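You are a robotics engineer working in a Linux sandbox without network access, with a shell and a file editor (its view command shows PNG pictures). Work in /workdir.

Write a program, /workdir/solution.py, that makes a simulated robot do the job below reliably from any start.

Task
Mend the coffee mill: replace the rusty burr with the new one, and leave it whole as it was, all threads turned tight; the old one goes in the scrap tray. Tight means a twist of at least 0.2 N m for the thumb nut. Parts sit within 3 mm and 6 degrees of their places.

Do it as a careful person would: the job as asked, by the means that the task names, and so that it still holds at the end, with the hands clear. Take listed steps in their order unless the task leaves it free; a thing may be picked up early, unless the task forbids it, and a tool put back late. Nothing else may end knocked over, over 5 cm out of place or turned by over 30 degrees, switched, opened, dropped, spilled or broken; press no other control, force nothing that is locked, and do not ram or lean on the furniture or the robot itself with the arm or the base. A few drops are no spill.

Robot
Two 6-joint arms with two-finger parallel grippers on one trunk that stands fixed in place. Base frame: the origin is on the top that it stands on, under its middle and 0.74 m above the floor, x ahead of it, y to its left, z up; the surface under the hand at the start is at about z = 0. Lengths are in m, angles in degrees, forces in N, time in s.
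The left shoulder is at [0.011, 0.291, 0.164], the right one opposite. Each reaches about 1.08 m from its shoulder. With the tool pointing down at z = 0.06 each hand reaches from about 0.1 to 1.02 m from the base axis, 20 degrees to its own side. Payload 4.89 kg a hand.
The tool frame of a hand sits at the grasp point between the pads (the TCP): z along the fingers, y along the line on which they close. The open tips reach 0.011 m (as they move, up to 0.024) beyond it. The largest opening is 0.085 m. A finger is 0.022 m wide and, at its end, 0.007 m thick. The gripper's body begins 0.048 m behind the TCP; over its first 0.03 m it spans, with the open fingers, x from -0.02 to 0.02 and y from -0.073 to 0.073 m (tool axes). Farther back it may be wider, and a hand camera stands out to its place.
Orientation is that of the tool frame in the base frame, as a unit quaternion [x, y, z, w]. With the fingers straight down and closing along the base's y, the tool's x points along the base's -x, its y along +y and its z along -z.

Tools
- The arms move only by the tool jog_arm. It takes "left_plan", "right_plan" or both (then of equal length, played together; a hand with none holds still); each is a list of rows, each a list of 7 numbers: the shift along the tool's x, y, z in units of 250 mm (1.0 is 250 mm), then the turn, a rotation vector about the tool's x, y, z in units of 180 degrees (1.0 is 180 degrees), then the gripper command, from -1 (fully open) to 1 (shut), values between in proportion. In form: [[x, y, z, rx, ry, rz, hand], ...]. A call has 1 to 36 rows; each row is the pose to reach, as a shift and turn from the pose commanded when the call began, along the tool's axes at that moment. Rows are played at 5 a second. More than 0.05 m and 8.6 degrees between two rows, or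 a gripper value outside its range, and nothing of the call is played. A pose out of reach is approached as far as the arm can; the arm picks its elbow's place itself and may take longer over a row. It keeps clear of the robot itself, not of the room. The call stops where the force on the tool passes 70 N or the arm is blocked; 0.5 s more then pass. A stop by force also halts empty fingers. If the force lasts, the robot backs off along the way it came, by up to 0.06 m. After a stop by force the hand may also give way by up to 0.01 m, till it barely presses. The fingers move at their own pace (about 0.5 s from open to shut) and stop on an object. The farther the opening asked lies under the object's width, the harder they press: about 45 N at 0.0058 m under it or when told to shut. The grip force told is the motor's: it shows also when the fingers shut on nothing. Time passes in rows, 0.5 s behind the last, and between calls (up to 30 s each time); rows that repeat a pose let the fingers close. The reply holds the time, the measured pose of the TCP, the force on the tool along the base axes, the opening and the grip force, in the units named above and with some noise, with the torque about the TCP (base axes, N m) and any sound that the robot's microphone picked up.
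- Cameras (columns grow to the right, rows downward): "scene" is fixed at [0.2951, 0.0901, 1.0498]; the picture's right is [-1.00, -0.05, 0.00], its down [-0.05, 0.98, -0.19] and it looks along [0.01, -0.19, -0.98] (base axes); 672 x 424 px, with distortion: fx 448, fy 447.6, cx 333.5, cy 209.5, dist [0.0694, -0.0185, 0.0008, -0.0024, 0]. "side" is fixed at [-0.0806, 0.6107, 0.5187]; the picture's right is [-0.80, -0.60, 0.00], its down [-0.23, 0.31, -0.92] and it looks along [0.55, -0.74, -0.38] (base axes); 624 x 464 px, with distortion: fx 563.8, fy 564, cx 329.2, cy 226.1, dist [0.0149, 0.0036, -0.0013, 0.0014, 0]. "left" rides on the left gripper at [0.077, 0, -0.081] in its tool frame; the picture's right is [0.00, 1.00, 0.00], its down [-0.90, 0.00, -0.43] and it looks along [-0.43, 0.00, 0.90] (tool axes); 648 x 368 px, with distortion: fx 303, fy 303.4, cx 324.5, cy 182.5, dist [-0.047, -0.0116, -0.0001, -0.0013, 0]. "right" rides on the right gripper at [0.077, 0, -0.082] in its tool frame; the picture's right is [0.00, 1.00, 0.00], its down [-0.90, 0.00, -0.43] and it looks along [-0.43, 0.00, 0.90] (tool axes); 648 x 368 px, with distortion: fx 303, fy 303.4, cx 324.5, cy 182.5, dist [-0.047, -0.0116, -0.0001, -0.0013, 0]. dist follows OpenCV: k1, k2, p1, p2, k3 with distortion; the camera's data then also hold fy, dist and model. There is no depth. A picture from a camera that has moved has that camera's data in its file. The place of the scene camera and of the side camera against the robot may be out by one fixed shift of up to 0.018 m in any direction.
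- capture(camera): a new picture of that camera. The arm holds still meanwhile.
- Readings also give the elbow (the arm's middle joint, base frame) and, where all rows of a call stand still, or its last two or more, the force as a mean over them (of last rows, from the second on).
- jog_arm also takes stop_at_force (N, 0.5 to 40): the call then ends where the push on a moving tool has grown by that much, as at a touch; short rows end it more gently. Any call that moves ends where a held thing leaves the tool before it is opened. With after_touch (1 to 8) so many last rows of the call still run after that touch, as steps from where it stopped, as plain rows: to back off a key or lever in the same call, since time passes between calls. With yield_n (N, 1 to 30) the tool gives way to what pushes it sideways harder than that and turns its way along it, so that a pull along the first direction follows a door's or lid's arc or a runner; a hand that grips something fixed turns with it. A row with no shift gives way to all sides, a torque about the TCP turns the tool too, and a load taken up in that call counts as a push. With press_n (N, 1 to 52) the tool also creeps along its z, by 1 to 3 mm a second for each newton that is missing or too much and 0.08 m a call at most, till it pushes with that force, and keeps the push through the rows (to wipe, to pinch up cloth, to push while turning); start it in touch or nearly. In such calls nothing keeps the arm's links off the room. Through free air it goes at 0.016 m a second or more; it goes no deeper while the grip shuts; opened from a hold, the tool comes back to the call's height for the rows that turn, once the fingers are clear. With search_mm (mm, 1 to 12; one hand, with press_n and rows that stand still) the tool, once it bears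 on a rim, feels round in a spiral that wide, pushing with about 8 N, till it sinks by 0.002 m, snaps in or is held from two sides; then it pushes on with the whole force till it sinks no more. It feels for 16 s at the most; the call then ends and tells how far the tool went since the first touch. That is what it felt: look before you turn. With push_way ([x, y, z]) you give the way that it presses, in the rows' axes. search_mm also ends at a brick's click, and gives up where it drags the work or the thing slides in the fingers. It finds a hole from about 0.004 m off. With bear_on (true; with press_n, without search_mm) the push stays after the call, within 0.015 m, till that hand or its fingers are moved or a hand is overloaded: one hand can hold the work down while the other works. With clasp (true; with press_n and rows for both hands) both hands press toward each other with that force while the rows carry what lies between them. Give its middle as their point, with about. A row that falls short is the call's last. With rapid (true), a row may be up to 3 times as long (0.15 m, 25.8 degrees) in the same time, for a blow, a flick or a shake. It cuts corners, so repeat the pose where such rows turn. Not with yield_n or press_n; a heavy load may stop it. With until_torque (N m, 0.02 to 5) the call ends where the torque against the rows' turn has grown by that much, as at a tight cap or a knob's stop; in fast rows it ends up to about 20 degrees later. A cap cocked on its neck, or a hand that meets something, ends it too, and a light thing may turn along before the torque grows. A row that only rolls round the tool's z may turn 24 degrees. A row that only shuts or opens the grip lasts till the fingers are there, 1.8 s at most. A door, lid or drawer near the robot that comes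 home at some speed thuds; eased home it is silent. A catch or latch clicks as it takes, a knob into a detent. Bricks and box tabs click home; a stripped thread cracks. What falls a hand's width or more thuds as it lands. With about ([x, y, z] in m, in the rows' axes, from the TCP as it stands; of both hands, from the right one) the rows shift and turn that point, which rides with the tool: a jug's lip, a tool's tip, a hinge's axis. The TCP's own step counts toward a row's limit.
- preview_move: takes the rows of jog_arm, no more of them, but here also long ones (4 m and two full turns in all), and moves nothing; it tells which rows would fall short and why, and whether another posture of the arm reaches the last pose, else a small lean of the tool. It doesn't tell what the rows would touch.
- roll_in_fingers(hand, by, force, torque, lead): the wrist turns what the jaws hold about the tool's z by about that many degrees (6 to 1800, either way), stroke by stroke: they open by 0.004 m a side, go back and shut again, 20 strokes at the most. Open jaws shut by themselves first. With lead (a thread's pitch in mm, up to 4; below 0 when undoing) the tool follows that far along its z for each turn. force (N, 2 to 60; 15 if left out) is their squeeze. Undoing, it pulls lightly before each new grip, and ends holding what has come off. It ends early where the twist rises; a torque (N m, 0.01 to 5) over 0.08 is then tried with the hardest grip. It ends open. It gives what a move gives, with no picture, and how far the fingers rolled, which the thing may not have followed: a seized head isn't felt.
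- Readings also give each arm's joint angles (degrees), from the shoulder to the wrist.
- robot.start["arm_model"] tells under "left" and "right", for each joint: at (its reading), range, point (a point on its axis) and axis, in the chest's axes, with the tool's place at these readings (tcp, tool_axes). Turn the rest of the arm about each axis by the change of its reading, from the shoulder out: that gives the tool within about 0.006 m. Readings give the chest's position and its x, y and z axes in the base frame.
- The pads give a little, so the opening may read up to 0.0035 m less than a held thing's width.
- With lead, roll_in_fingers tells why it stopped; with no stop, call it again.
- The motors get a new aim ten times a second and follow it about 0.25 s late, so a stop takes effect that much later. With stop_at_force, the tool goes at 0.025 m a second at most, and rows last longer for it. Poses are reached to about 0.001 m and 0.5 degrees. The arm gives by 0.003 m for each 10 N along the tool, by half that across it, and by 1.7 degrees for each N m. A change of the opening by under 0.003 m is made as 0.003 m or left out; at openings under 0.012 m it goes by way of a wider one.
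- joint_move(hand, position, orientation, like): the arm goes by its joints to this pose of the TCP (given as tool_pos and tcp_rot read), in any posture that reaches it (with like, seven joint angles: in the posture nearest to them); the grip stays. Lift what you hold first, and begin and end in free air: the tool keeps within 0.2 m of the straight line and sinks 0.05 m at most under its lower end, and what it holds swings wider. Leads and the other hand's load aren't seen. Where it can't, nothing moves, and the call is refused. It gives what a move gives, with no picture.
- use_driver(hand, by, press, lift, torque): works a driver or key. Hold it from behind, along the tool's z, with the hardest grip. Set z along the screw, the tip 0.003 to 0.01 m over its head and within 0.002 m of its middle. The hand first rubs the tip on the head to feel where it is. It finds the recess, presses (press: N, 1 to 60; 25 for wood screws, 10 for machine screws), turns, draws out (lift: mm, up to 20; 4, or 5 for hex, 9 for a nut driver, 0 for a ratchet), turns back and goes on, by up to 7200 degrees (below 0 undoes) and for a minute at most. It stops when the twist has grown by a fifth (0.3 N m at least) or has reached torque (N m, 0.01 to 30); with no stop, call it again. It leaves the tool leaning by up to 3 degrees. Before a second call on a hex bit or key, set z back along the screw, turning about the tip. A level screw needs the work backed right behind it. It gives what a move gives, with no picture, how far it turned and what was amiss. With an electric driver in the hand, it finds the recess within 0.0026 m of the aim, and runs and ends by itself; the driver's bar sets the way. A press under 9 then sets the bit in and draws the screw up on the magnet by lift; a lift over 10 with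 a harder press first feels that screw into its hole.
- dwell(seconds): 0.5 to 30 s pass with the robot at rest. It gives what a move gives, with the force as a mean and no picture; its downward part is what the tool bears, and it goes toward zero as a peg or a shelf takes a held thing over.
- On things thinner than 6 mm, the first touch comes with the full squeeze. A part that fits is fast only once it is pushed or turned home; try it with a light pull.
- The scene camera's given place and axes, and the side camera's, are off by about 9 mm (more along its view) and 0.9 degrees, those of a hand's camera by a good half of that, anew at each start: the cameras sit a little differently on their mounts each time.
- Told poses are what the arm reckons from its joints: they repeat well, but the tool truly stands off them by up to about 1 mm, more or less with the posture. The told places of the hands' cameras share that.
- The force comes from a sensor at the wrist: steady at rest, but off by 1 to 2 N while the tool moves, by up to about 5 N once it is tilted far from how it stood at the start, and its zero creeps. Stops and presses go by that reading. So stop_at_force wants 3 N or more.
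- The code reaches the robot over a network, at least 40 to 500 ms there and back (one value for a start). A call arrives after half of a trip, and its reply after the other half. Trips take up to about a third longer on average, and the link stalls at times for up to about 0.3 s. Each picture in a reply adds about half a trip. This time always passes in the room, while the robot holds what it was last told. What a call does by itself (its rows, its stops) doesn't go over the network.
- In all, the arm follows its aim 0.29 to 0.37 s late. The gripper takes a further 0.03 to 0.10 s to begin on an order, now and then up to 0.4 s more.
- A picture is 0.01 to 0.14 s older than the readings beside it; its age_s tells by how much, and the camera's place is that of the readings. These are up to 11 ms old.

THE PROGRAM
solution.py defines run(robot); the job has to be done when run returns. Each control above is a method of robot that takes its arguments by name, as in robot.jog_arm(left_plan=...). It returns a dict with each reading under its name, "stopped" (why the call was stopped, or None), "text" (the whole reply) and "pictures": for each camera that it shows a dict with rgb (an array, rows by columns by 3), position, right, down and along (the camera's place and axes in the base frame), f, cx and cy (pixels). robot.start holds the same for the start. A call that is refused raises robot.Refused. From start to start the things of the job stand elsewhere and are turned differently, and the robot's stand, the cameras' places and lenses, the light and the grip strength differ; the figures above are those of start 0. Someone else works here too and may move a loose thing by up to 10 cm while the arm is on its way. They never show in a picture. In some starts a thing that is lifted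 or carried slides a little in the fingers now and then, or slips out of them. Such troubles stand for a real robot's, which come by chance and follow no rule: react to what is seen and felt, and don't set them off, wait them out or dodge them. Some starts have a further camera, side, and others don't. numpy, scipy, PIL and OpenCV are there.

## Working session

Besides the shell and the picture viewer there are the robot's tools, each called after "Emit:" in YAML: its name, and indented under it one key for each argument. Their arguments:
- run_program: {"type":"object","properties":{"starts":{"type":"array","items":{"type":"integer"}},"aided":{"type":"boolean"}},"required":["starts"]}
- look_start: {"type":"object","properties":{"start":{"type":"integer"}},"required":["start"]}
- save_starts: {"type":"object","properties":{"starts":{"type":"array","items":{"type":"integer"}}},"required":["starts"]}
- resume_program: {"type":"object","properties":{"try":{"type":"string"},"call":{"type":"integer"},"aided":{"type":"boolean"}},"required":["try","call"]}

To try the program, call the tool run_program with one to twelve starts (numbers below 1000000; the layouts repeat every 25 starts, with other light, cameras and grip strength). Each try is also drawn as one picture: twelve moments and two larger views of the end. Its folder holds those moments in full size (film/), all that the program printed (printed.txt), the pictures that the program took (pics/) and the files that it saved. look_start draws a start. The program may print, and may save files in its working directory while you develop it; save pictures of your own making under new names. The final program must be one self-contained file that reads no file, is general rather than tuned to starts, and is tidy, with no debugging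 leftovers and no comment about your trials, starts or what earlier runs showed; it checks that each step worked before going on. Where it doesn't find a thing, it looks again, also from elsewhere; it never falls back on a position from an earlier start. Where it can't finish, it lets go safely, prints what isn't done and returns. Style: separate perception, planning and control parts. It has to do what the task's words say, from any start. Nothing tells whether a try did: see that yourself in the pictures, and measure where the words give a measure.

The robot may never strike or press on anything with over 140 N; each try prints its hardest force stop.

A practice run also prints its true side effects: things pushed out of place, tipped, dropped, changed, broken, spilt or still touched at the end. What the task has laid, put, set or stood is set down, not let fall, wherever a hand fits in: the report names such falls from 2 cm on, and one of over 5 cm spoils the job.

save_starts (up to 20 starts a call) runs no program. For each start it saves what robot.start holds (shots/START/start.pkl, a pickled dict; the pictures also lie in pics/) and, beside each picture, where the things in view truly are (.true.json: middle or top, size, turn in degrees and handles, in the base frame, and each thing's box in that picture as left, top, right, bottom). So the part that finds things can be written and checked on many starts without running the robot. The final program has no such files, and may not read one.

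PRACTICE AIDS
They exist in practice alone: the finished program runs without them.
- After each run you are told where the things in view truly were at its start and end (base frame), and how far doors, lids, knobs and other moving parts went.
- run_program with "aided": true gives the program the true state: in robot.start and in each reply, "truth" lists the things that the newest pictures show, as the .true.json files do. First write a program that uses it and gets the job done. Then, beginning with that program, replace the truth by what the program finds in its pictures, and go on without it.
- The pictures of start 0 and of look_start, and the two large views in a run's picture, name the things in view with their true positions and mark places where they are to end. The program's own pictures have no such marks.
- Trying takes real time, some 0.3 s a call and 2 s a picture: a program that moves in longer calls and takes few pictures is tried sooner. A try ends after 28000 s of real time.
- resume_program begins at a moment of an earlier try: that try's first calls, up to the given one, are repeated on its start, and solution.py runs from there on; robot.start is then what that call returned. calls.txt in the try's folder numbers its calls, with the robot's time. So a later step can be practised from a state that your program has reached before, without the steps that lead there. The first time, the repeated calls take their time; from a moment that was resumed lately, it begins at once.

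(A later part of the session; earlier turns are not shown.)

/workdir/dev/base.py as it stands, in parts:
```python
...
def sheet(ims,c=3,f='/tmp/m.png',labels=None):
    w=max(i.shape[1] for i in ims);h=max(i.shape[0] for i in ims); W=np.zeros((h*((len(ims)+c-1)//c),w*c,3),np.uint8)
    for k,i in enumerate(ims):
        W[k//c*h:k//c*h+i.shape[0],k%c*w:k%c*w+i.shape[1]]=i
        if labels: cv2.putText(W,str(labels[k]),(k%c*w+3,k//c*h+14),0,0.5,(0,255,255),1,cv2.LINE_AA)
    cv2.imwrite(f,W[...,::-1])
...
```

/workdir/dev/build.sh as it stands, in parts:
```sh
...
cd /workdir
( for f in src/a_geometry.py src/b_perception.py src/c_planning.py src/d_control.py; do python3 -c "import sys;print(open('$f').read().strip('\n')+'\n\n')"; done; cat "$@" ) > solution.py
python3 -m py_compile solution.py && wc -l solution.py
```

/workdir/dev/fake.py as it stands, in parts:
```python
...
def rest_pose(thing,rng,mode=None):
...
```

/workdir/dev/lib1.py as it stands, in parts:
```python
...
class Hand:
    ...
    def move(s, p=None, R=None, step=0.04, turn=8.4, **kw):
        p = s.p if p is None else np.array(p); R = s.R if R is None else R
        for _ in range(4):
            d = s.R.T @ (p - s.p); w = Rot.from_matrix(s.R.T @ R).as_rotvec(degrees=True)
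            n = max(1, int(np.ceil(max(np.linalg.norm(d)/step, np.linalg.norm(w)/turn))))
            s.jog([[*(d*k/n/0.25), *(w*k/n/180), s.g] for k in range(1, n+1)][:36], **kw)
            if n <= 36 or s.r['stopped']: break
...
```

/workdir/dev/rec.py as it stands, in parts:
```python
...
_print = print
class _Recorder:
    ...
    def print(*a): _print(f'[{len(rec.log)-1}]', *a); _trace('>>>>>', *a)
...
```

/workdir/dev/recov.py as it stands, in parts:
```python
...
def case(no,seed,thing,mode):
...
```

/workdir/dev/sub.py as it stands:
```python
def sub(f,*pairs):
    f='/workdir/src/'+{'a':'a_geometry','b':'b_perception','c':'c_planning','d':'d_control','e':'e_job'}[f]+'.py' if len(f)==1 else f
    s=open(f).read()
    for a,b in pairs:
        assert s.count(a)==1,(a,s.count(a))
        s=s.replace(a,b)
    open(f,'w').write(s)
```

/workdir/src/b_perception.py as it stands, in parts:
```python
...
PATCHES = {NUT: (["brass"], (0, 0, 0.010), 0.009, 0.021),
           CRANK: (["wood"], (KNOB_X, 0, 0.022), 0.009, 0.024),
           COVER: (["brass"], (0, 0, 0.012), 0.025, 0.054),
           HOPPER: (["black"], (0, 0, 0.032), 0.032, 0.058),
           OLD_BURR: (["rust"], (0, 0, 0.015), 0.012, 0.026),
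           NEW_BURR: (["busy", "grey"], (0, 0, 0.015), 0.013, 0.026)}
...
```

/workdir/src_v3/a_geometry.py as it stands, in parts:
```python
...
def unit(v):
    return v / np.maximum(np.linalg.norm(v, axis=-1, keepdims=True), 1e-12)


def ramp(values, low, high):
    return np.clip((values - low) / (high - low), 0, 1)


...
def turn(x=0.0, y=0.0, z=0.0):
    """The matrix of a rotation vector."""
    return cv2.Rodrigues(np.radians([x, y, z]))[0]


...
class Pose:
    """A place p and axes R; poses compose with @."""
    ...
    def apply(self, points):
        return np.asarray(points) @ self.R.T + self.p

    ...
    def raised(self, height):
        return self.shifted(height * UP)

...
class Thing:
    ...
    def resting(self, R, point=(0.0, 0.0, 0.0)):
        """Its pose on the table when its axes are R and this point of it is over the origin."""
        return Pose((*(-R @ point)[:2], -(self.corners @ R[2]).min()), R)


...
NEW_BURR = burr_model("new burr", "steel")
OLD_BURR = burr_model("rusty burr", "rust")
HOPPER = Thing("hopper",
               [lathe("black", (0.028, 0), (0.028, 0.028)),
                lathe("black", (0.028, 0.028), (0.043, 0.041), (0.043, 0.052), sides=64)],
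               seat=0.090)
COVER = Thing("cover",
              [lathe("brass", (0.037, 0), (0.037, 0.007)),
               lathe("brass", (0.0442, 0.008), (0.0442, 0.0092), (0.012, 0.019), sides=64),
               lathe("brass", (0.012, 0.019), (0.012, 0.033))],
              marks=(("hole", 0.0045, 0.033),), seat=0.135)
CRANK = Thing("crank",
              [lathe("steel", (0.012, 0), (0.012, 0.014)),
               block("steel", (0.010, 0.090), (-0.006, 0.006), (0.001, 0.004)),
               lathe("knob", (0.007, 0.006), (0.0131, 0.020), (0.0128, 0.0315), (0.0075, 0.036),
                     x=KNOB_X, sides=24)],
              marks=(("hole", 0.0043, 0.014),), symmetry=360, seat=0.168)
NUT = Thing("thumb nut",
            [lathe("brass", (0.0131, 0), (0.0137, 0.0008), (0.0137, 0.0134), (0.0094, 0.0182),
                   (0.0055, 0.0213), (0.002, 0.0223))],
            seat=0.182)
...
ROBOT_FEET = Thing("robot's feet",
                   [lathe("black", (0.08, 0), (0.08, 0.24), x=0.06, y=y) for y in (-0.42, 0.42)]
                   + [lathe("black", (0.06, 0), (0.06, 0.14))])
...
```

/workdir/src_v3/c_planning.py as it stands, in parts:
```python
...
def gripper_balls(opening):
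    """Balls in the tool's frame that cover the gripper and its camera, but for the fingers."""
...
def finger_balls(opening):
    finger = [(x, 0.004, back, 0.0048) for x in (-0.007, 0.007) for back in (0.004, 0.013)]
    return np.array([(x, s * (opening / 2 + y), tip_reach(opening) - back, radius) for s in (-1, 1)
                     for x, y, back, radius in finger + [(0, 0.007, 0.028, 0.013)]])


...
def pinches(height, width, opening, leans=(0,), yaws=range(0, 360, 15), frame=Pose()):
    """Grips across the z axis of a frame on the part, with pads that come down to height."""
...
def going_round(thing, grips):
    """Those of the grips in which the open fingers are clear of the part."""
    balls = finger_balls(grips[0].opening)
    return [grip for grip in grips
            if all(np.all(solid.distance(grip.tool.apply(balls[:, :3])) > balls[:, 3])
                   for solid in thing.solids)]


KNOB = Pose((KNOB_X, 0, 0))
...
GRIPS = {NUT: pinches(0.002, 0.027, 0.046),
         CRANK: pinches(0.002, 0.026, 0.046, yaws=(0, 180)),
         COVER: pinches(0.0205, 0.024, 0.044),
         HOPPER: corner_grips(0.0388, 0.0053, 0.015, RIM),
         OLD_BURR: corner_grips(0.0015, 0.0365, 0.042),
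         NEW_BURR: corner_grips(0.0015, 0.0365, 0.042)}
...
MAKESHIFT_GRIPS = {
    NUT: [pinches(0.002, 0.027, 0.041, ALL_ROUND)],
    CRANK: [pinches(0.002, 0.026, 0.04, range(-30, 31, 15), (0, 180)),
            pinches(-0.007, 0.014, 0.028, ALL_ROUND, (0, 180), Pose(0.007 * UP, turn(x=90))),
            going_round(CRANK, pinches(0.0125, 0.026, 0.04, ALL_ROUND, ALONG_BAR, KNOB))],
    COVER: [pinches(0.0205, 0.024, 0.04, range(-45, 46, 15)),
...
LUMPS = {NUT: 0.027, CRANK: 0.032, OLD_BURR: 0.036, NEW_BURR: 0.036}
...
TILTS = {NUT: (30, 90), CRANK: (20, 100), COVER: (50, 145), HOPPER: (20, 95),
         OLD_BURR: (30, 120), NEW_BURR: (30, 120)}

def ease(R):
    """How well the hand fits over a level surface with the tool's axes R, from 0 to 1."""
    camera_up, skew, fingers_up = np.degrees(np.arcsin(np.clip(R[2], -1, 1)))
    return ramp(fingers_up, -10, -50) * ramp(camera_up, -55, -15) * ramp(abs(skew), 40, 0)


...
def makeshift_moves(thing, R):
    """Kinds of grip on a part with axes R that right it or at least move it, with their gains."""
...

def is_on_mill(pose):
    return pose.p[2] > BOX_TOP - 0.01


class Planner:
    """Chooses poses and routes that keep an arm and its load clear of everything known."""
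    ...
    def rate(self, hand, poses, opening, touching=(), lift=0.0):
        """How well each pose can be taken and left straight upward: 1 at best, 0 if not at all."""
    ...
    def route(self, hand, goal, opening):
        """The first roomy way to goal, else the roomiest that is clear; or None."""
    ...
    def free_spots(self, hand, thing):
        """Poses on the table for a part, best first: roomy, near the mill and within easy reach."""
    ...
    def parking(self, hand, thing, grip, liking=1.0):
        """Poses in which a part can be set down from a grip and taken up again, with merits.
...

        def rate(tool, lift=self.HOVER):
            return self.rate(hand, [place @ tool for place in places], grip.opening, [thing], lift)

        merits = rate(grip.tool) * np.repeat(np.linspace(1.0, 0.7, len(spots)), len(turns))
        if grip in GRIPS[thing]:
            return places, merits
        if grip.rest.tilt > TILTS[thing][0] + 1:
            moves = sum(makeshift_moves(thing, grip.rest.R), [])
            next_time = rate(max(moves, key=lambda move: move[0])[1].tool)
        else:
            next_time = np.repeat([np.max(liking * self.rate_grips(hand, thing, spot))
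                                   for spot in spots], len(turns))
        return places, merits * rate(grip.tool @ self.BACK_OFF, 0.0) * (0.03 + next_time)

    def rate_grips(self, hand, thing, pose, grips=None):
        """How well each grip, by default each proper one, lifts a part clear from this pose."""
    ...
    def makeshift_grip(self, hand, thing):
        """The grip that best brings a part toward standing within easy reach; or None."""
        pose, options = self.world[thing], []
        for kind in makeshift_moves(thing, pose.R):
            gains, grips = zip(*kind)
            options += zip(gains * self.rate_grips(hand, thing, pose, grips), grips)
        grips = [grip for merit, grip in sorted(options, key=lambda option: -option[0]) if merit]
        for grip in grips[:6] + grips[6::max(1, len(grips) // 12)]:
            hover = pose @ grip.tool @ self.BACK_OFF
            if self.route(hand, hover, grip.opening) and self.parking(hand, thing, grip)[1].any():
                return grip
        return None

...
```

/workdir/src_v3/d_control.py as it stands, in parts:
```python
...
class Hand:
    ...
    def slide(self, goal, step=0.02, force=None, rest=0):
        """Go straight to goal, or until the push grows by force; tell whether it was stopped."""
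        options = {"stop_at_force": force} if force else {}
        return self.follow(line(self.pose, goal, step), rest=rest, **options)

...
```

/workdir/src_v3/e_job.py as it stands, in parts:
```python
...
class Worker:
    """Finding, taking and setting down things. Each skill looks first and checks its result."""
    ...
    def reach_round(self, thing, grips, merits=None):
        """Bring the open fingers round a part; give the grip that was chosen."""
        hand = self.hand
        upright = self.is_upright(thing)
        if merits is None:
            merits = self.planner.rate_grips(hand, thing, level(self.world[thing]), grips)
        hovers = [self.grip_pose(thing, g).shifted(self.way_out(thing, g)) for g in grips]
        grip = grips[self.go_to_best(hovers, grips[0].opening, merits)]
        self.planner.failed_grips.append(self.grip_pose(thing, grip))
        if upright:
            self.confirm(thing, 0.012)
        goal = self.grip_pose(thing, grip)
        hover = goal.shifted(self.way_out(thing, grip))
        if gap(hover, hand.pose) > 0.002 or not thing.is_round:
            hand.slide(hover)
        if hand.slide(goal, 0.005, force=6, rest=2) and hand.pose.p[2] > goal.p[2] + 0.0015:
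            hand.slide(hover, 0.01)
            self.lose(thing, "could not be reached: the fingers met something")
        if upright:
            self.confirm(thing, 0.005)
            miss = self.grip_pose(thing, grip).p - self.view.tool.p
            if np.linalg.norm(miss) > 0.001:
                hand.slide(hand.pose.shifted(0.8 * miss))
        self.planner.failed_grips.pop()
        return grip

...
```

```bash
cd /workdir && python3 - <<'E'
exec(open('dev/sub.py').read())
sub('c',
("""        def rate(tool, lift=self.HOVER):
            return self.rate(hand, [place @ tool for place in places], grip.opening, [thing], lift)

        merits = rate(grip.tool) * np.repeat(np.linspace(1.0, 0.7, len(spots)), len(turns))
        if grip in GRIPS[thing]:
            return places, merits
        if grip.rest.tilt > TILTS[thing][0] + 1:
            moves = sum(makeshift_moves(thing, grip.rest.R), [])
            next_time = rate(max(moves, key=lambda move: move[0])[1].tool)
        else:
            next_time = np.repeat([np.max(liking * self.rate_grips(hand, thing, spot))
                                   for spot in spots], len(turns))
        return places, merits * rate(grip.tool @ self.BACK_OFF, 0.0) * (0.03 + next_time)
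""","""        def rate(held, offset=Pose(), lift=self.HOVER):
            poses = [place @ held.tool @ offset for place in places]
            return self.rate(hand, poses, held.opening, [thing], lift)

        merits = rate(grip) * np.repeat(np.linspace(1.0, 0.7, len(spots)), len(turns))
        if grip in GRIPS[thing]:
            return places, merits
        if grip.rest.tilt > TILTS[thing][0] + 1:
            moves = sorted(sum(makeshift_moves(thing, grip.rest.R), []), key=lambda move: -move[0])
            next_time = np.max([gain / moves[0][0] * rate(move) for gain, move in moves[:16]], 0)
        else:
            next_time = np.repeat([np.max(liking * self.rate_grips(hand, thing, spot))
                                   for spot in spots], len(turns))
        return places, merits * rate(grip, self.BACK_OFF, 0.0) * (0.03 + next_time)
"""))
E
export OMP_NUM_THREADS=1 OPENBLAS_NUM_THREADS=1; (timeout 560 python3 dev/recov.py CRANK "[165]" "range(13)" "[0]" &  timeout 560 python3 dev/recov.py CRANK "[165]" "range(13,25)" "[0]"; wait)
```

```text
crank 165 RRP sRRP RRP sRRP sRRP sRRP sRRP(least (0.0003, 'bring_over_shaft/fetch/free_and_take/take/pick/reach_round/go_to_best')) ssssssssFAIL[20,0:the crank cannot be brought into a proper grip] ssssssssFAIL[21,0:the crank cannot be brought into a proper grip] sRRP sRRP sRRP 459s
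crank 165 sRRP RRP sRRP FAIL[3,0:no grip reaches the crank] ssssssssFAIL[4,0:the crank cannot be brought into a proper grip] RRP RRP ssssssssFAIL[7,0:the crank cannot be brought into a proper grip] ssssssssFAIL[8,0:the crank cannot be brought into a proper grip] sRRP sRRP sRRP RRP 472s
```

```bash
cd /workdir && cat > /tmp/u3.py <<'E'
import sys; A=sys.argv[1:]; sys.argv=sys.argv[:1]
exec(open('/workdir/dev/recov.py').read())
Worker.TRIES=3
_mg=Planner.makeshift_grip
def mg(self,hand,thing):
    pose=self.world[thing]; _print('at',pose.p,'heading %.0f'%np.degrees(np.arctan2(pose.R[1,0],pose.R[0,0])),'tilt %.0f'%pose.tilt)
    opts=[]
    for kind in makeshift_moves(thing,pose.R):
        gains,grips=zip(*kind); opts+=zip(gains,self.rate_grips(hand,thing,pose,grips),grips)
    for g,m,grip in sorted(opts,key=lambda o:-o[0]*o[1])[:5]:
        if m: _print('   gain %.3f merit %.2f rest %.0f'%(g,m,grip.rest.tilt),np.round(np.degrees(np.arcsin((pose@grip.tool).R[2]))),'route',bool(self.route(hand,pose@grip.tool@self.BACK_OFF,grip.opening)),'park %.3f'%self.parking(hand,thing,grip)[1].max())
    return _mg(self,hand,thing)
Planner.makeshift_grip=mg
for no in eval(A[2]):
    r=case(no,int(A[3]) if len(A)>3 else 0,eval(A[0]),int(A[1])); print(r,{t.name:np.round(p.p[:2],2).tolist() for t,p in F.true.items() if t not in F.stack}); sp=F.job.planner.free_spots(F.job.hand,eval(A[0])); print(len(sp),'spots',np.array([s.p[:2] for s in sp[:200]]).min(0),np.array([s.p[:2] for s in sp[:200]]).max(0))
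E
export OMP_NUM_THREADS=1 OPENBLAS_NUM_THREADS=1; (python3 /tmp/u3.py CRANK 165 "[3,4,7]" > /tmp/a.txt & python3 /tmp/u3.py CRANK 165 "[8,20]" > /tmp/b.txt; wait); cat /tmp/a.txt /tmp/b.txt
```

```text
at [ 0.048  -0.1329  0.0167] heading 7 tilt 165
FAIL[3,0:no grip reaches the crank] {'mill box': [0.17, -0.2], 'scrap tray': [0.16, 0.13], 'leaflet': [0.43, -0.11], 'rusty burr': [0.16, 0.13], 'thumb nut': [0.2, -0.06], 'crank': [0.05, -0.13]}
354 spots [ 0.14 -0.36] [0.41 0.24]
at [ 0.2848 -0.1592  0.0166] heading 67 tilt 165
   gain 0.050 merit 0.53 rest 100 [ 40.  15. -47.] route True park 0.000
   gain 0.027 merit 0.77 rest 100 [ 30.  15. -56.] route True park 0.000
   gain 0.010 merit 1.00 rest 165 [ 40.   0. -50.] route True park 0.562
   gain 0.010 merit 1.00 rest 165 [ 40.  -0. -50.] route True park 0.526
   gain 0.010 merit 1.00 rest 165 [ 40.  -0. -50.] route True park 0.558
at [ 0.3503 -0.0898  0.0166] heading 77 tilt 165
   gain 0.057 merit 0.85 rest 100 [-27.  13. -59.] route True park 0.000
   gain 0.046 merit 0.49 rest 100 [-37.  13. -50.] route True park 0.000
   gain 0.027 merit 0.49 rest 100 [ 30.  15. -56.] route True park 0.000
   gain 0.010 merit 1.00 rest 165 [  0.  -0. -90.] route True park 0.567
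   gain 0.010 merit 1.00 rest 165 [ 20.  -0. -70.] route True park 0.567
at [ 0.3498 -0.0901  0.0166] heading 77 tilt 165
   gain 0.057 merit 0.85 rest 100 [-27.  13. -59.] route True park 0.000
   gain 0.046 merit 0.49 rest 100 [-37.  13. -50.] route True park 0.000
   gain 0.027 merit 0.50 rest 100 [ 30.  15. -56.] route True park 0.000
   gain 0.010 merit 1.00 rest 165 [  0.  -0. -90.] route True park 0.568
   gain 0.010 merit 1.00 rest 165 [ 20.  -0. -70.] route True park 0.568
sssFAIL[4,0:the crank cannot be brought into a proper grip] {'mill box': [0.19, -0.14], 'scrap tray': [0.26, 0.18], 'leaflet': [0.55, -0.25], 'rusty burr': [0.26, 0.18], 'thumb nut': [0.2, 0.0], 'crank': [0.35, -0.09]}
967 spots [ 0.26 -0.15] [0.47 0.12]
at [0.2186 0.0221 0.0166] heading -98 tilt 165
   gain 0.010 merit 1.00 rest 165 [ 0.  0. nan] route True park 0.563
   gain 0.010 merit 1.00 rest 165 [-0.  0. nan] route True park 0.554
   gain 0.010 merit 1.00 rest 165 [ 20.  -0. -70.] route True park 0.554
   gain 0.010 merit 1.00 rest 165 [ 20.  -0. -70.] route True park 0.563
   gain 0.010 merit 1.00 rest 165 [ 20.  -0. -70.] route True park 0.563
at [ 0.2301 -0.0894  0.0166] heading -76 tilt 165
   gain 0.057 merit 0.85 rest 100 [-27. -13. -59.] route True park 0.000
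   gain 0.028 merit 0.85 rest 100 [ 27.  13. -59.] route True park 0.000
   gain 0.046 merit 0.49 rest 100 [-37. -13. -50.] route True park 0.000
   gain 0.058 merit 0.25 rest 100 [ 37.  13. -50.] route True park 0.000
   gain 0.010 merit 1.00 rest 165 [ 0. -0. nan] route True park 0.563
at [ 0.2298 -0.0901  0.0166] heading -76 tilt 165
   gain 0.057 merit 0.85 rest 100 [-27. -13. -59.] route True park 0.000
   gain 0.028 merit 0.85 rest 100 [ 27.  13. -59.] route True park 0.000
   gain 0.046 merit 0.49 rest 100 [-37. -13. -50.] route True park 0.000
   gain 0.058 merit 0.25 rest 100 [ 37.  13. -50.] route True park 0.000
   gain 0.010 merit 1.00 rest 165 [ 20.   0. -70.] route True park 0.563
sssFAIL[7,0:the crank cannot be brought into a proper grip] {'mill box': [0.36, -0.08], 'scrap tray': [0.31, 0.28], 'leaflet': [0.59, -0.08], 'rusty burr': [0.31, 0.28], 'thumb nut': [0.38, 0.06], 'crank': [0.23, -0.09]}
1328 spots [ 0.14 -0.18] [0.44 0.12]
at [ 0.35   -0.1101  0.0167] heading 169 tilt 165
   gain 0.010 merit 0.87 rest 165 [ 20.  -0. -70.] route True park 0.448
   gain 0.010 merit 0.84 rest 165 [ 20.   0. -70.] route True park 0.411
   gain 0.009 merit 0.94 rest 165 [-20.   0. -70.] route True park 0.386
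   gain 0.010 merit 0.77 rest 165 [ 20.   0. -70.] route True park 0.448
   gain 0.010 merit 0.75 rest 165 [ 20.  -0. -70.] route True park 0.448
at [ 0.3197 -0.0599  0.0167] heading 121 tilt 165
   gain 0.057 merit 0.85 rest 100 [-27.  13. -59.] route True park 0.000
   gain 0.058 merit 0.68 rest 100 [ 37. -13. -50.] route True park 0.000
   gain 0.048 merit 0.71 rest 100 [-30. -15. -56.] route True park 0.000
   gain 0.028 merit 0.85 rest 100 [ 27. -13. -59.] route True park 0.000
   gain 0.046 merit 0.46 rest 100 [-37.  13. -50.] route True park 0.000
at [ 0.3199 -0.0598  0.0167] heading 121 tilt 165
   gain 0.057 merit 0.85 rest 100 [-27.  13. -59.] route True park 0.000
   gain 0.058 merit 0.68 rest 100 [ 37. -13. -50.] route True park 0.000
   gain 0.048 merit 0.70 rest 100 [-30. -15. -56.] route True park 0.000
   gain 0.028 merit 0.85 rest 100 [ 27. -13. -59.] route True park 0.000
   gain 0.046 merit 0.47 rest 100 [-37.  13. -50.] route True park 0.000
sssFAIL[8,0:the crank cannot be brought into a proper grip] {'mill box': [0.24, -0.25], 'scrap tray': [0.26, 0.13], 'leaflet': [0.52, -0.15], 'rusty burr': [0.26, 0.13], 'thumb nut': [0.23, -0.09], 'crank': [0.32, -0.06]}
662 spots [ 0.14 -0.21] [0.41 0.18]
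at [ 0.2886 -0.0563  0.0167] heading 1 tilt 165
   gain 0.058 merit 0.22 rest 100 [ 37. -13. -50.] route True park 0.000
   gain 0.028 merit 0.41 rest 100 [ 27. -13. -59.] route True park 0.000
   gain 0.010 merit 0.65 rest 165 [  0.  -0. -90.] route True park 0.461
   gain 0.057 merit 0.11 rest 100 [-27.  13. -59.] route True park 0.000
   gain 0.010 merit 0.57 rest 165 [ 20.  -0. -70.] route True park 0.299
at [ 0.3195 -0.0005  0.0167] heading 120 tilt 165
   gain 0.057 merit 0.81 rest 100 [-27.  13. -59.] route True park 0.000
   gain 0.058 merit 0.66 rest 100 [ 37. -13. -50.] route True park 0.000
   gain 0.048 merit 0.71 rest 100 [-30. -15. -55.] route True park 0.000
   gain 0.050 merit 0.53 rest 100 [ 40.  15. -46.] route True park 0.000
   gain 0.046 merit 0.50 rest 100 [-37.  13. -50.] route False park 0.000
at [ 0.3202 -0.0297  0.0167] heading 120 tilt 165
   gain 0.057 merit 0.84 rest 100 [-27.  13. -59.] route True park 0.000
   gain 0.058 merit 0.68 rest 100 [ 37. -13. -50.] route True park 0.000
   gain 0.048 merit 0.77 rest 100 [-30. -15. -55.] route True park 0.000
   gain 0.050 merit 0.58 rest 100 [ 40.  15. -46.] route True park 0.000
   gain 0.028 merit 0.85 rest 100 [ 27. -13. -59.] route True park 0.000
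sssFAIL[20,0:the crank cannot be brought into a proper grip] {'mill box': [0.27, -0.15], 'scrap tray': [0.26, 0.18], 'leaflet': [0.51, -0.1], 'rusty burr': [0.26, 0.18], 'thumb nut': [0.2, -0.03], 'crank': [0.32, -0.03]}
667 spots [ 0.14 -0.24] [0.47 0.21]/tmp/u3.py:11: RuntimeWarning: invalid value encountered in arcsin
  if m: _print('   gain %.3f merit %.2f rest %.0f'%(g,m,grip.rest.tilt),np.round(np.degrees(np.arcsin((pose@grip.tool).R[2]))),'route',bool(self.route(hand,pose@grip.tool@self.BACK_OFF,grip.opening)),'park %.3f'%self.parking(hand,thing,grip)[1].max())
```

```bash
cd /workdir && python3 - <<'E'
exec(open('dev/sub.py').read())
s=open('src/c_planning.py').read()
a=s.index('def ease(R):'); b=s.index('def is_on_mill')
s=s[:a]+'''def ease(pose, grip):
    """How well the hand fits over the table with this grip on a part in this pose, from 0 to 1."""
    tool = pose @ grip.tool
    camera_up, skew, fingers_up = np.degrees(np.arcsin(np.clip(tool.R[2], -1, 1)))
    if fingers_up > -10 or camera_up < -55 or abs(skew) > 40:
        return 0.0
    body, tips = ((tool.apply(balls[:, :3])[:, 2] - balls[:, 3]).min()
                  for balls in (gripper_balls(grip.opening), finger_balls(grip.opening)))
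    slant = ramp(fingers_up, -10, -50) * ramp(camera_up, -55, -15) * ramp(abs(skew), 40, 0)
    return slant * ramp(body, 0.004, 0.012) * ramp(tips, -0.0015, -0.001)


def rightings(thing, pose, grips):
    """The grips that bring a part nearer to standing, each with what it gains."""
    safe, on_side = TILTS[thing]
    gains = {tilt: 1 - 0.4 * tilt / safe for tilt in range(0, safe + 1, 10)}
    if pose.tilt > on_side + 25:
        gains[on_side] = 0.3
    options = []
    for grip in grips:
        axis = grip.tool.R[:, 1] if thing.is_round else unit(KNOB.p)
        rests = [(thing.resting(turn(*(s * tilt * axis))), gains[tilt])
                 for tilt in gains for s in (-1, 1)]
        merits = [gain * ease(rest, grip) for rest, gain in rests]
        rest = rests[np.argmax(merits)][0]
        options.append((max(merits) * ease(pose, grip), replace(grip, rest=rest, play=0.15)))
    return options


def makeshift_moves(thing, pose):
    """Kinds of grip on a part that right it or at least move it, with their gains."""
    def shifts(grips, play):
        rest = thing.resting(pose.R)
        return [(0.01 * ease(rest, grip), replace(grip, rest=rest, play=play)) for grip in grips]

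    kinds = []
    for grips in MAKESHIFT_GRIPS[thing]:
        grips = [grip for grip in grips if ease(pose, grip)]
        kinds.append(rightings(thing, pose, grips) + shifts(grips, 0.15))
    if thing in LUMPS:
        width, middle = LUMPS[thing], Pose(PATCHES[thing][1], pose.R.T)
        grips = pinches(-0.007, width, width + 0.014, range(-40, 41, 20), frame=middle)
        kinds.append(shifts(going_round(thing, grips), 0.35))
    kinds = [[option for option in kind if option[0]] for kind in kinds]
    return [kind for kind in kinds if kind]


'''+s[b:]
open('src/c_planning.py','w').write(s)
sub('c',("makeshift_moves(thing, grip.rest.R)","makeshift_moves(thing, grip.rest)"),("makeshift_moves(thing, pose.R):\n            gains","makeshift_moves(thing, pose):\n            gains"))
E
cat > /tmp/u4.py <<'E'
import sys; sys.argv=sys.argv[:1]
exec(open('/workdir/dev/recov.py').read())
rng=np.random.default_rng(1)
for th,modes in ((CRANK,(74,102,165)),(NUT,(45,90,110,150)),(COVER,(144,180)),(HOPPER,(70,180)),(NEW_BURR,(90,118,180))):
  for m in modes:
    P=rest_pose(th,rng,m); t=time.time(); mv=sorted(sum(makeshift_moves(th,P),[]),key=lambda o:-o[0]); dt=time.time()-t
    R=[o for o in mv if abs(o[1].rest.tilt-P.tilt)>8]
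    print(th.name,m,f'{dt:.2f}s',len(R),'of',len(mv),*['| %.3f %s>%s t%.0f'%(g,np.round(np.degrees(np.arcsin((P@k.tool).R[2,:2]))).astype(int),np.round(np.degrees(np.arcsin((k.rest@k.tool).R[2,:2]))).astype(int),k.rest.tilt) for g,k in R[:4]])
E
python3 /tmp/u4.py
```

```text
crank 74 0.04s 40 of 204 | 0.630 [-19   0]>[45  0] t10 | 0.620 [49  0]>[-15   0] t10 | 0.600 [39  0]>[-25   0] t10 | 0.569 [-29   0]>[45  0] t0
crank 102 0.03s 12 of 135 | 0.262 [-27   0]>[55  0] t20 | 0.259 [57  0]>[-25   0] t20 | 0.247 [47  0]>[-35   0] t20 | 0.236 [-37   0]>[45  0] t20
crank 165 0.01s 3 of 82 | 0.053 [ 54 -13]>[-14  20] t100 | 0.038 [ 49 -15]>[-25   0] t100 | 0.015 [ 45 -13]>[-23  20] t100
thumb nut 45 0.08s 120 of 368 | 1.000 [30  0]>[-15   0] t0 | 1.000 [40  0]>[-5  0] t0 | 1.000 [-10   0]>[35  0] t0 | 0.875 [-20   0]>[25  0] t0
thumb nut 90 0.04s 31 of 207 | 0.525 [45  0]>[-15   0] t30 | 0.525 [-15   0]>[45  0] t30 | 0.481 [-25   0]>[45  0] t20 | 0.458 [55  0]>[-15   0] t20
thumb nut 110 0.03s 15 of 187 | 0.281 [-25   0]>[55  0] t30 | 0.281 [55  0]>[-25   0] t30 | 0.262 [-35   0]>[45  0] t30 | 0.262 [45  0]>[-35   0] t30
thumb nut 150 0.05s 31 of 231 | 0.262 [-15   0]>[45  0] t90 | 0.262 [45  0]>[-15   0] t90 | 0.225 [35  0]>[-25   0] t90 | 0.225 [-25   0]>[35  0] t90
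cover 144 0.10s 27 of 296 | 0.150 [-39   0]>[55  0] t50 | 0.146 [-29   0]>[65  0] t50 | 0.112 [-39   9]>[55  0] t50 | 0.112 [-39  -9]>[55  0] t50
cover 180 0.15s 312 of 624 | 0.300 [-5  0]>[30  0] t145 | 0.300 [5 0]>[40  0] t145 | 0.300 [25  0]>[-10   0] t145 | 0.300 [35  0]>[0 0] t145
hopper 70 0.05s 70 of 181 | 0.703 [42  0]>[-18   0] t10 | 0.703 [42  0]>[-18   0] t10 | 0.702 [-16   0]>[44  0] t10 | 0.702 [-16   0]>[44  0] t10
hopper 180 0.10s 216 of 528 | 0.117 [55  0]>[-30   0] t95 | 0.117 [55  0]>[-30   0] t95 | 0.117 [55  0]>[-30   0] t95 | 0.117 [55  0]>[-30   0] t95
new burr 90 0.05s 44 of 246 | 0.525 [45  0]>[-15   0] t30 | 0.525 [-15   0]>[45  0] t30 | 0.481 [-25   0]>[45  0] t20 | 0.458 [55  0]>[-15   0] t20
new burr 118 0.04s 22 of 221 | 0.206 [-33   0]>[55  0] t30 | 0.202 [53  0]>[-35   0] t30 | 0.191 [63  0]>[-25   0] t30 | 0.180 [-23   0]>[65  0] t30
new burr 180 0.12s 288 of 696 | 0.263 [-15   0]>[45  0] t120 | 0.263 [45  0]>[-15   0] t120 | 0.263 [45  0]>[-15   0] t120 | 0.263 [-15   0]>[45  0] t120
```

```bash
cd /workdir && sed -n '/^class Observer/,$p' src/b_perception.py
```

```text
class Observer:
    """Keeps the poses of the things up to date from the views it is given."""

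    SURE, FAIR, LIKELY, FAINT, DIM = 0.7, 0.58, 0.45, 0.36, 0.3     # shares of an outline

    def __init__(self):
        self.world = {}
        self.stack = list(STACK)

    def company(self, thing):
        """The things that go wherever this one goes, the one that bears them first."""
        return [BOX, *self.stack] if thing is BOX or thing in self.stack else [thing]

    def around(self, views, things):
        return {t: pose for t, pose in {**self.world, **views[-1].load}.items() if t not in things}

    def find(self, views, thing, least=DIM):
        """Look for an upright thing where it was, then anywhere; tell whether it was found.

        A dim outline counts only at the very place where the thing was seen before.
        """
        company = self.company(thing)
        lead = company[0]
        before = {t: self.world.get(t, Pose(t.seat * UP * (t is not lead))) for t in company}
        rigid = {t: pose for t, pose in before.items() if t is lead or t is not CRANK}
        fit = settle(views, rigid, self.around(views, rigid)) if lead in self.world else None
        if not fit or fit.support() < self.SURE:
            group = {t: before[lead].inverse() @ pose for t, pose in rigid.items()}
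            other = search(views, group, self.around(views, company))
            if other and (not fit or other.support() > fit.support() + 0.15):
                fit = other
        in_place = fit and lead in self.world and gap(fit.poses[lead], before[lead]) < 0.0025
        if not fit or fit.support() < (least if in_place else max(least, self.LIKELY)):
            return False
        yaw = wrap(fit.poses[lead].yaw - before[lead].yaw, lead.symmetry)
        self.world.update(moved(before, *(fit.poses[lead].p - before[lead].p), yaw))
        return thing is not CRANK or lead is CRANK or self.find_crank_on_shaft(views)

    def refresh(self, view, but=()):
        """Follow whatever else stands in plain view."""
        for thing, pose in list(self.world.items()):
            if thing not in but and thing not in self.stack and pose.tilt < 1:
                top = pose.apply(thing.corners * [1, 1, 0] + thing.corners.mean(axis=0) * UP)
                if view.sees(top, self.around([view], [TRAY, *self.company(thing)])).mean() > 0.8:
                    self.find([view], thing, self.FAIR)

    def likely_places(self, views, thing, scene):
        """Places on the table and on the mill where something like the part shows, best first."""
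        shades, middle, inner, outer = PATCHES[thing]
        table = TableMap(views, scene, 0.003)
        mill = TableMap(views, {}, 0.003, scene[BOX].p, (0.11, 0.11))
        ledges = {HOPPER: COVER.seat + 0.01, CRANK: CRANK.seat}
        floors = [0.0, BOX_TOP, BOX_TOP + 0.013] + [ledges[t] for t in self.stack if t in ledges]
        options, places = table.candidates(PATTERNS[thing]) if thing.is_round else [], []
        for floor, shade in itertools.product(floors, shades):
            z = floor + middle[2]
            pattern = [(shade, True, band(0, inner, z)),
                       (shade, False, band(outer, outer + 0.008, z))]
            options += [(score, place.raised(floor))
                        for score, place in (mill if floor else table).candidates(pattern)]
        for score, place in sorted(options, key=lambda option: -option[0]):
            if score > 0.15 and all(np.linalg.norm(place.p - other.p) > 0.01 for other in places):
                places.append(place)
        return places[:6]

    def find_fallen(self, views, thing, least):
        """Look for a part that may lie any way up; tell whether two views agree on it."""
        scene, fits = {**self.around(views, [thing, TRAY]), ROBOT_FEET: Pose()}, []
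        for place in self.likely_places(views, thing, scene):
            fits.append(fit_fallen(views, thing, scene, place))
            if fits[-1].confirmed() > self.SURE:
                break
        if not any(fit.confirmed() > least for fit in fits):
            return False
        pose = max(fits, key=Fit.confirmed).poses[thing]
        self.world[thing] = level(pose) if pose.tilt < 8 else pose
        return True

    def find_on_shaft(self, views, thing):
        """Tell whether a dropped part has fallen on to the shaft, and note it there."""
        if not self.find(views, BOX):
            return False
        seated = self.world[BOX].raised(thing.seat + THREAD_LENGTH * (thing is NUT))
        if thing is CRANK:
            found = self.find_crank_on_shaft(views, 0.5)
        else:
            fit = settle(views, {thing: seated}, self.around(views, [thing]), 0.002)
            found = fit.support() > self.LIKELY and gap(fit.poses[thing], seated) < 0.003
            if found:
                self.world[thing] = seated
        if found:
            self.stack.append(thing)
        return found

    def find_crank_on_shaft(self, views, least=0.35):
        """Measure which way the crank points; without the nut it droops on the shaft."""
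        droop = 0.0 if NUT in self.stack else CRANK_DROOP
        seated = self.world[BOX] @ Pose((CRANK.seat + 0.0002 * droop) * UP, turn(y=droop))
        as_before = self.world[CRANK].yaw - seated.yaw + np.arange(-12, 13, 3)
        fit, other = (settle(views, {CRANK: seated}, self.around(views, [CRANK]), 0.003, yaws)
                      for yaws in (as_before, range(0, 360, 4)))
        if other.support() > fit.support() + 0.1:
            fit = other
        knob = fit.poses[CRANK].apply([KNOB_X, 0, 0]) - seated.p
        yaw = np.degrees(np.arctan2(knob[1], knob[0])) - seated.yaw
        if fit.support() > least:
            self.world.update(moved({CRANK: seated}, 0, 0, 0, yaw))
        return fit.support() > least

    def sight_mill(self, view):
        """The mill as a camera sees it whose place on the tool is not known well; or None."""
        body = {t: self.world[t] for t in (BOX, HOPPER, COVER, NUT)}
        fit = settle([view], body, {}, 0.025, heights=np.linspace(-0.016, 0.016, 5))
        return fit.poses[BOX] if fit.support() > 0.5 else None

    def calibrate(self, views, sightings):
        """The camera's true place on the tool, from views of the whole mill; or None."""
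        mount = views[0].mount
        rows = [np.hstack([np.eye(3)[:, :2], -view.camera.R]) for view in views]
        rows.append(np.hstack([np.zeros((3, 2)), 0.1 * np.eye(3)]))
        places = np.ravel([pose.p for pose in sightings] + [np.zeros(3)])
        x, y, *shift = np.linalg.lstsq(np.vstack(rows), places, rcond=None)[0]
        mill = {t: standing(x, y, sightings[-1].yaw, t.seat) for t in (BOX, *self.stack)}
        self.world.update(mill)
        for view in views:
            view.mount = mount @ Pose(shift)
        if not self.find_crank_on_shaft(views[:2]):
            return None

        def arrange(values):
            crank = moved({CRANK: self.world[CRANK]}, 0, 0, 0, values[3])
            return moved({**mill, **crank}, values[0], values[1], 0, values[2])

        fit = fit_edges(views, arrange, [0.005, 0.005, 3, 3, 0.005, 0.005, 0.005, 0.4, 0.4, 0.4],
                        remount=lambda values: mount @ Pose(shift + values[4:7], turn(*values[7:])))
        self.world.update(fit.poses)
        return views[0].mount if fit.support(BOX, COVER) > 0.75 else None

    def find_load(self, view):
        """The pose of the held part in the tool's frame, or None if it does not show well."""
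        (thing, pose), = view.load.items()
        hold, pads = view.tool.inverse() @ pose, Pose(0.017 * UP)
        sag = 4.0 if thing in (CRANK, COVER, HOPPER) else 0.7

        def fit_from(x, z):
            def arrange(v):
                slip = Pose(v[:3] + (x, 0, z), turn(*v[3:]))
                return {thing: view.tool @ pads @ slip @ pads.inverse() @ hold}
            return fit_edges([view], arrange, (0.002, 0.0005, 0.001, 0.5, sag, 1), self.world, 8.0)

        if len(Outline(view, thing, {**self.world, **view.load}).points) < 18:
            return None
        fit = fit_from(0, 0)
        if fit.support() < self.FAIR:
            starts = itertools.product((-0.004, 0, 0.004), (0, 0.004))
            other = max((fit_from(*start) for start in starts), key=Fit.support)
            if other.support() > fit.support() + 0.1:
                fit = other
        return view.tool.inverse() @ fit.poses[thing] if fit.support() > self.FAIR else None
```

```bash
cd /workdir && python3 - <<'E'
exec(open('dev/sub.py').read())
sub('c',("ramp(tips, -0.0015, -0.001)","ramp(tips, -0.0015, 0.002)"),
("""        rests = [(thing.resting(turn(*(s * tilt * axis))), gains[tilt])
                 for tilt in gains for s in (-1, 1)]
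""","""        rests = [(thing.resting(turn(*(s * tilt * axis))).raised(0.005 * (tilt > safe)), gain)
                 for tilt, gain in gains.items() for s in (-1, 1)]
"""),
("""            moves = sorted(sum(makeshift_moves(thing, grip.rest), []), key=lambda move: -move[0])
            next_time = np.max([gain / moves[0][0] * rate(move) for gain, move in moves[:16]], 0)
""","""            moves = sum(makeshift_moves(thing, thing.resting(grip.rest.R)), [])
            moves.sort(key=lambda move: -move[0])
            next_time = np.max([gain / moves[0][0] * rate(move) for gain, move in moves[:6]], 0)
"""))
sub('e',("""        if hand.slide(goal, 0.005, force=6, rest=2) and hand.pose.p[2] > goal.p[2] + 0.0015:
""","""        near_enough = goal.p[2] + (0.004 if grip.play else 0.0015)
        if hand.slide(goal, 0.005, force=6, rest=2) and hand.pose.p[2] > near_enough:
"""))
E
python3 /tmp/u4.py; export OMP_NUM_THREADS=1 OPENBLAS_NUM_THREADS=1; (timeout 540 python3 dev/recov.py CRANK "[165]" "range(13)" "[0]" &  timeout 540 python3 dev/recov.py CRANK "[165]" "range(13,25)" "[0]"; wait)
```

```text
crank 74 0.04s 40 of 204 | 0.630 [-19   0]>[45  0] t10 | 0.620 [49  0]>[-15   0] t10 | 0.600 [39  0]>[-25   0] t10 | 0.569 [-29   0]>[45  0] t0
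crank 102 0.03s 12 of 135 | 0.262 [-27   0]>[55  0] t20 | 0.259 [57  0]>[-25   0] t20 | 0.247 [47  0]>[-35   0] t20 | 0.236 [-37   0]>[45  0] t20
crank 165 0.01s 11 of 90 | 0.060 [-26  13]>[ 41 -20] t100 | 0.049 [ 35 -13]>[-32  20] t100 | 0.042 [-35  13]>[ 32 -20] t100 | 0.039 [-32 -15]>[41 20] t100
thumb nut 45 0.08s 120 of 368 | 1.000 [30  0]>[-15   0] t0 | 1.000 [40  0]>[-5  0] t0 | 1.000 [-10   0]>[35  0] t0 | 0.875 [-20   0]>[25  0] t0
thumb nut 90 0.04s 31 of 207 | 0.525 [45  0]>[-15   0] t30 | 0.525 [-15   0]>[45  0] t30 | 0.481 [-25   0]>[45  0] t20 | 0.458 [55  0]>[-15   0] t20
thumb nut 110 0.03s 15 of 187 | 0.281 [-25   0]>[55  0] t30 | 0.281 [55  0]>[-25   0] t30 | 0.262 [-35   0]>[45  0] t30 | 0.262 [45  0]>[-35   0] t30
thumb nut 150 0.05s 34 of 234 | 0.262 [-15   0]>[45  0] t90 | 0.210 [-25   0]>[35  0] t90 | 0.187 [-5  0]>[55  0] t90 | 0.153 [-6 -7]>[55  0] t90
cover 144 0.10s 27 of 296 | 0.150 [-39   0]>[55  0] t50 | 0.146 [-29   0]>[65  0] t50 | 0.112 [-39   9]>[55  0] t50 | 0.112 [-39  -9]>[55  0] t50
cover 180 0.14s 312 of 624 | 0.300 [-5  0]>[30  0] t145 | 0.300 [5 0]>[40  0] t145 | 0.300 [25  0]>[-10   0] t145 | 0.300 [35  0]>[0 0] t145
hopper 70 0.04s 70 of 181 | 0.703 [42  0]>[-18   0] t10 | 0.703 [42  0]>[-18   0] t10 | 0.702 [-16   0]>[44  0] t10 | 0.702 [-16   0]>[44  0] t10
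hopper 180 0.10s 216 of 528 | 0.117 [55  0]>[-30   0] t95 | 0.117 [55  0]>[-30   0] t95 | 0.117 [55  0]>[-30   0] t95 | 0.117 [55  0]>[-30   0] t95
new burr 90 0.05s 44 of 246 | 0.525 [45  0]>[-15   0] t30 | 0.525 [-15   0]>[45  0] t30 | 0.481 [-25   0]>[45  0] t20 | 0.458 [55  0]>[-15   0] t20
new burr 118 0.04s 22 of 221 | 0.206 [-33   0]>[55  0] t30 | 0.202 [53  0]>[-35   0] t30 | 0.191 [63  0]>[-25   0] t30 | 0.180 [-23   0]>[65  0] t30
new burr 180 0.12s 288 of 696 | 0.263 [-15   0]>[45  0] t120 | 0.263 [45  0]>[-15   0] t120 | 0.263 [45  0]>[-15   0] t120 | 0.263 [-15   0]>[45  0] t120
crank 165 sRRP RRP RRP FAIL[3,0:no grip reaches the crank] RRP RRP RRP sRRP sRRP RRP sRRP sRRP RRP 92s
crank 165 RRP RRP RRP sRRP sRRP sRRP sRRP(least (0.0003, 'bring_over_shaft/fetch/free_and_take/take/pick/reach_round/go_to_best')) RRsP RRP sRRP sRRP sRRP 105s
```

```bash
cd /workdir && export OMP_NUM_THREADS=1 OPENBLAS_NUM_THREADS=1; ( (python3 dev/recov.py CRANK "[74,102,0]" "range(25)" "[1]"; python3 dev/recov.py NUT "[45,90,110,150]" "range(25)" "[1]"; python3 dev/recov.py COVER "[144,180]" "range(25)" "[1]") > /tmp/a.txt 2>&1 &  (python3 dev/recov.py HOPPER "[70,180]" "range(25)" "[1]"; python3 dev/recov.py NEW_BURR "[90,118,180]" "range(25)" "[1]"; python3 dev/recov.py OLD_BURR "[118]" "range(25)" "[1]"; python3 dev/recov.py CRANK "[165]" "range(25)" "[1]") > /tmp/b.txt 2>&1; wait); cat /tmp/a.txt /tmp/b.txt
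```

```text
Still running in the background as job /tmp/bash_jobs.1000/93f7ab0709f7 (pid 9084).
```

```bash
sleep 120; cat /tmp/a.txt /tmp/b.txt
```

```text
crank 74 RP sRP RP sRP sRP sRP sRP RP RP RP RP RP sRP RP sRP RP RP RP RP sRP RP RP RP RP RP 119s
crank 102 sRP sRP RP sRP nFAIL[4,1:no grip reaches the crank] sRP sRP RP sRP RP sRP sRP FAIL[12,1:no grip reaches the crank] sRP sRP sRP RP RP sRP sRP RP RP RP RP RP 246s
crank 0 sP P sP sP sP P sP sP P sP P sP sP sP P P sP P P sP P P P sP sP 306s
thumb nut 45 FAIL[0,1:no grip reaches the thumb nut] RP RP RP RP RP RP RP RP RP RP RP RP RP RP RP RP RP RP RP RP RP RP RP RP 89s
thumb nut 90 FAIL[0,1:no grip reaches the thumb nut] RP sRP RP sRP sRP sRP RP RP sRP RP RP RP RP RP RP sRP RP RP RP sRP RP sRP RP sRP 255s
thumb nut 110 FAIL[0,1:no grip reaches the thumb nut] RP sRP sRP sRP RP sRP RP RP sRP RP RP sRP RP RP RP sRP RP RP RP sRP RP sRP sRP sRP 426s
thumb nut 150 RFAIL[0,1:the left arm has no clear way] RRP sRRP RRP sRRP RRP sRRP RRP RRP sRRP RRP RRP RRP RRP RRP RRP sRRP RRP RRP RRP sRRP RRP sRRP sRRP sRRP 811s
cover 144 RP sRP sRP sRP sRP RP sRP RP RP RP RP RP RP RP sRP RP sRP sRP RP RP sRP RP RP RP RP(least (-0.0052, 'bring_over_shaft/fetch/free_and_take/take/pick/reach_round')) 181s
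hopper 70 RP RP RP RP RP RP RP RP RP RP RP RP RP RP RP RP RP RP RP RP RP RP RP RP RP 110s
hopper 180 RRP RRP RRP RRP RRP RRP RRP RRP RRP RRP RRP RRP RRP RRP RRP RRP RRP RRP RRP RRP RRP RRP RRP RRP RRP 423s
new burr 90 sRP sRP sRP sRP sRP RP sRP RP RP sRP sRP RP nFAIL[12,1:no grip reaches the new burr] RP sRP sRP sRP RP RP RP sRP RP sRP RP RP 153s
new burr 118 sRP RP sRP sRP nFAIL[4,1:no grip reaches the new burr] sRP sRP RP RP sRP sRP sRP nFAIL[12,1:no grip reaches the new burr] RP sRP sRP sRP RP RP sRP sRP RP sRP sRP RP 307s
new burr 180 RRP RRP RRP RRP RRP RRP RRP RRP RRP RRP RRP RRP nRRP RRP RRP RRP RRP RRP RRP RRP RRP RRP RRP RRP RRP 533s
rusty burr 118 sRP RP sRP sRP nFAIL[4,1:no grip reaches the rusty burr] sRP sRP RP RP sRP sRP sRP nFAIL[12,1:no grip reaches the rusty burr] RP sRP sRP sRP RP RP sRP nFAIL[20,1:no grip reaches the rusty burr] sRP sRP sRP RP 170s
crank 165 RRP sRRP RRP RRP RRP RRP sRRP RRP RRP RRP RRP sRRP FAIL[12,1:no grip reaches the crank] sRRP sRRP RRP sRRP RRP sRRP sRRP sRRsP RRP RRP RRP RRP 209s
```

```bash
cd /workdir && cat > /tmp/u5.py <<'E'
import sys; sys.argv=sys.argv[:1]
exec(open('/workdir/dev/recov.py').read())
ims=[];L=[]
for no,th,m in ((0,NUT,90),(4,CRANK,102),(12,CRANK,102),(12,NEW_BURR,90),(4,NEW_BURR,118),(20,OLD_BURR,118)):
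    r=case(no,1,th,m); print(r[:40],F.true[th].p)
    im=np.full((420,420,3),255,np.uint8); px=lambda p:np.c_[210-p[:,1]*420,380-p[:,0]*420].astype(np.int32)
    for t,P in {**F.true,ROBOT_FEET:Pose()}.items():
        for so in t.solids: cv2.polylines(im,[cv2.convexHull(px(P.apply(so.corners)))],True,(255,0,0) if t is th else (0,0,0))
    ims.append(im);L.append(no)
sheet(ims,3,labels=L)
E
OMP_NUM_THREADS=1 python3 /tmp/u5.py
```

```text
FAIL[0,1:no grip reaches the thumb nut] [ 0.4662 -0.1689  0.0138]
nFAIL[4,1:no grip reaches the crank] [ 0.2739 -0.0711  0.0192]
FAIL[12,1:no grip reaches the crank] [ 0.5348 -0.2048  0.0192]
nFAIL[12,1:no grip reaches the new burr] [ 0.3686 -0.0577  0.0181]
nFAIL[4,1:no grip reaches the new burr] [ 0.1546 -0.053   0.0225]
nFAIL[20,1:no grip reaches the rusty bur [ 0.2153 -0.0838  0.0225]
```

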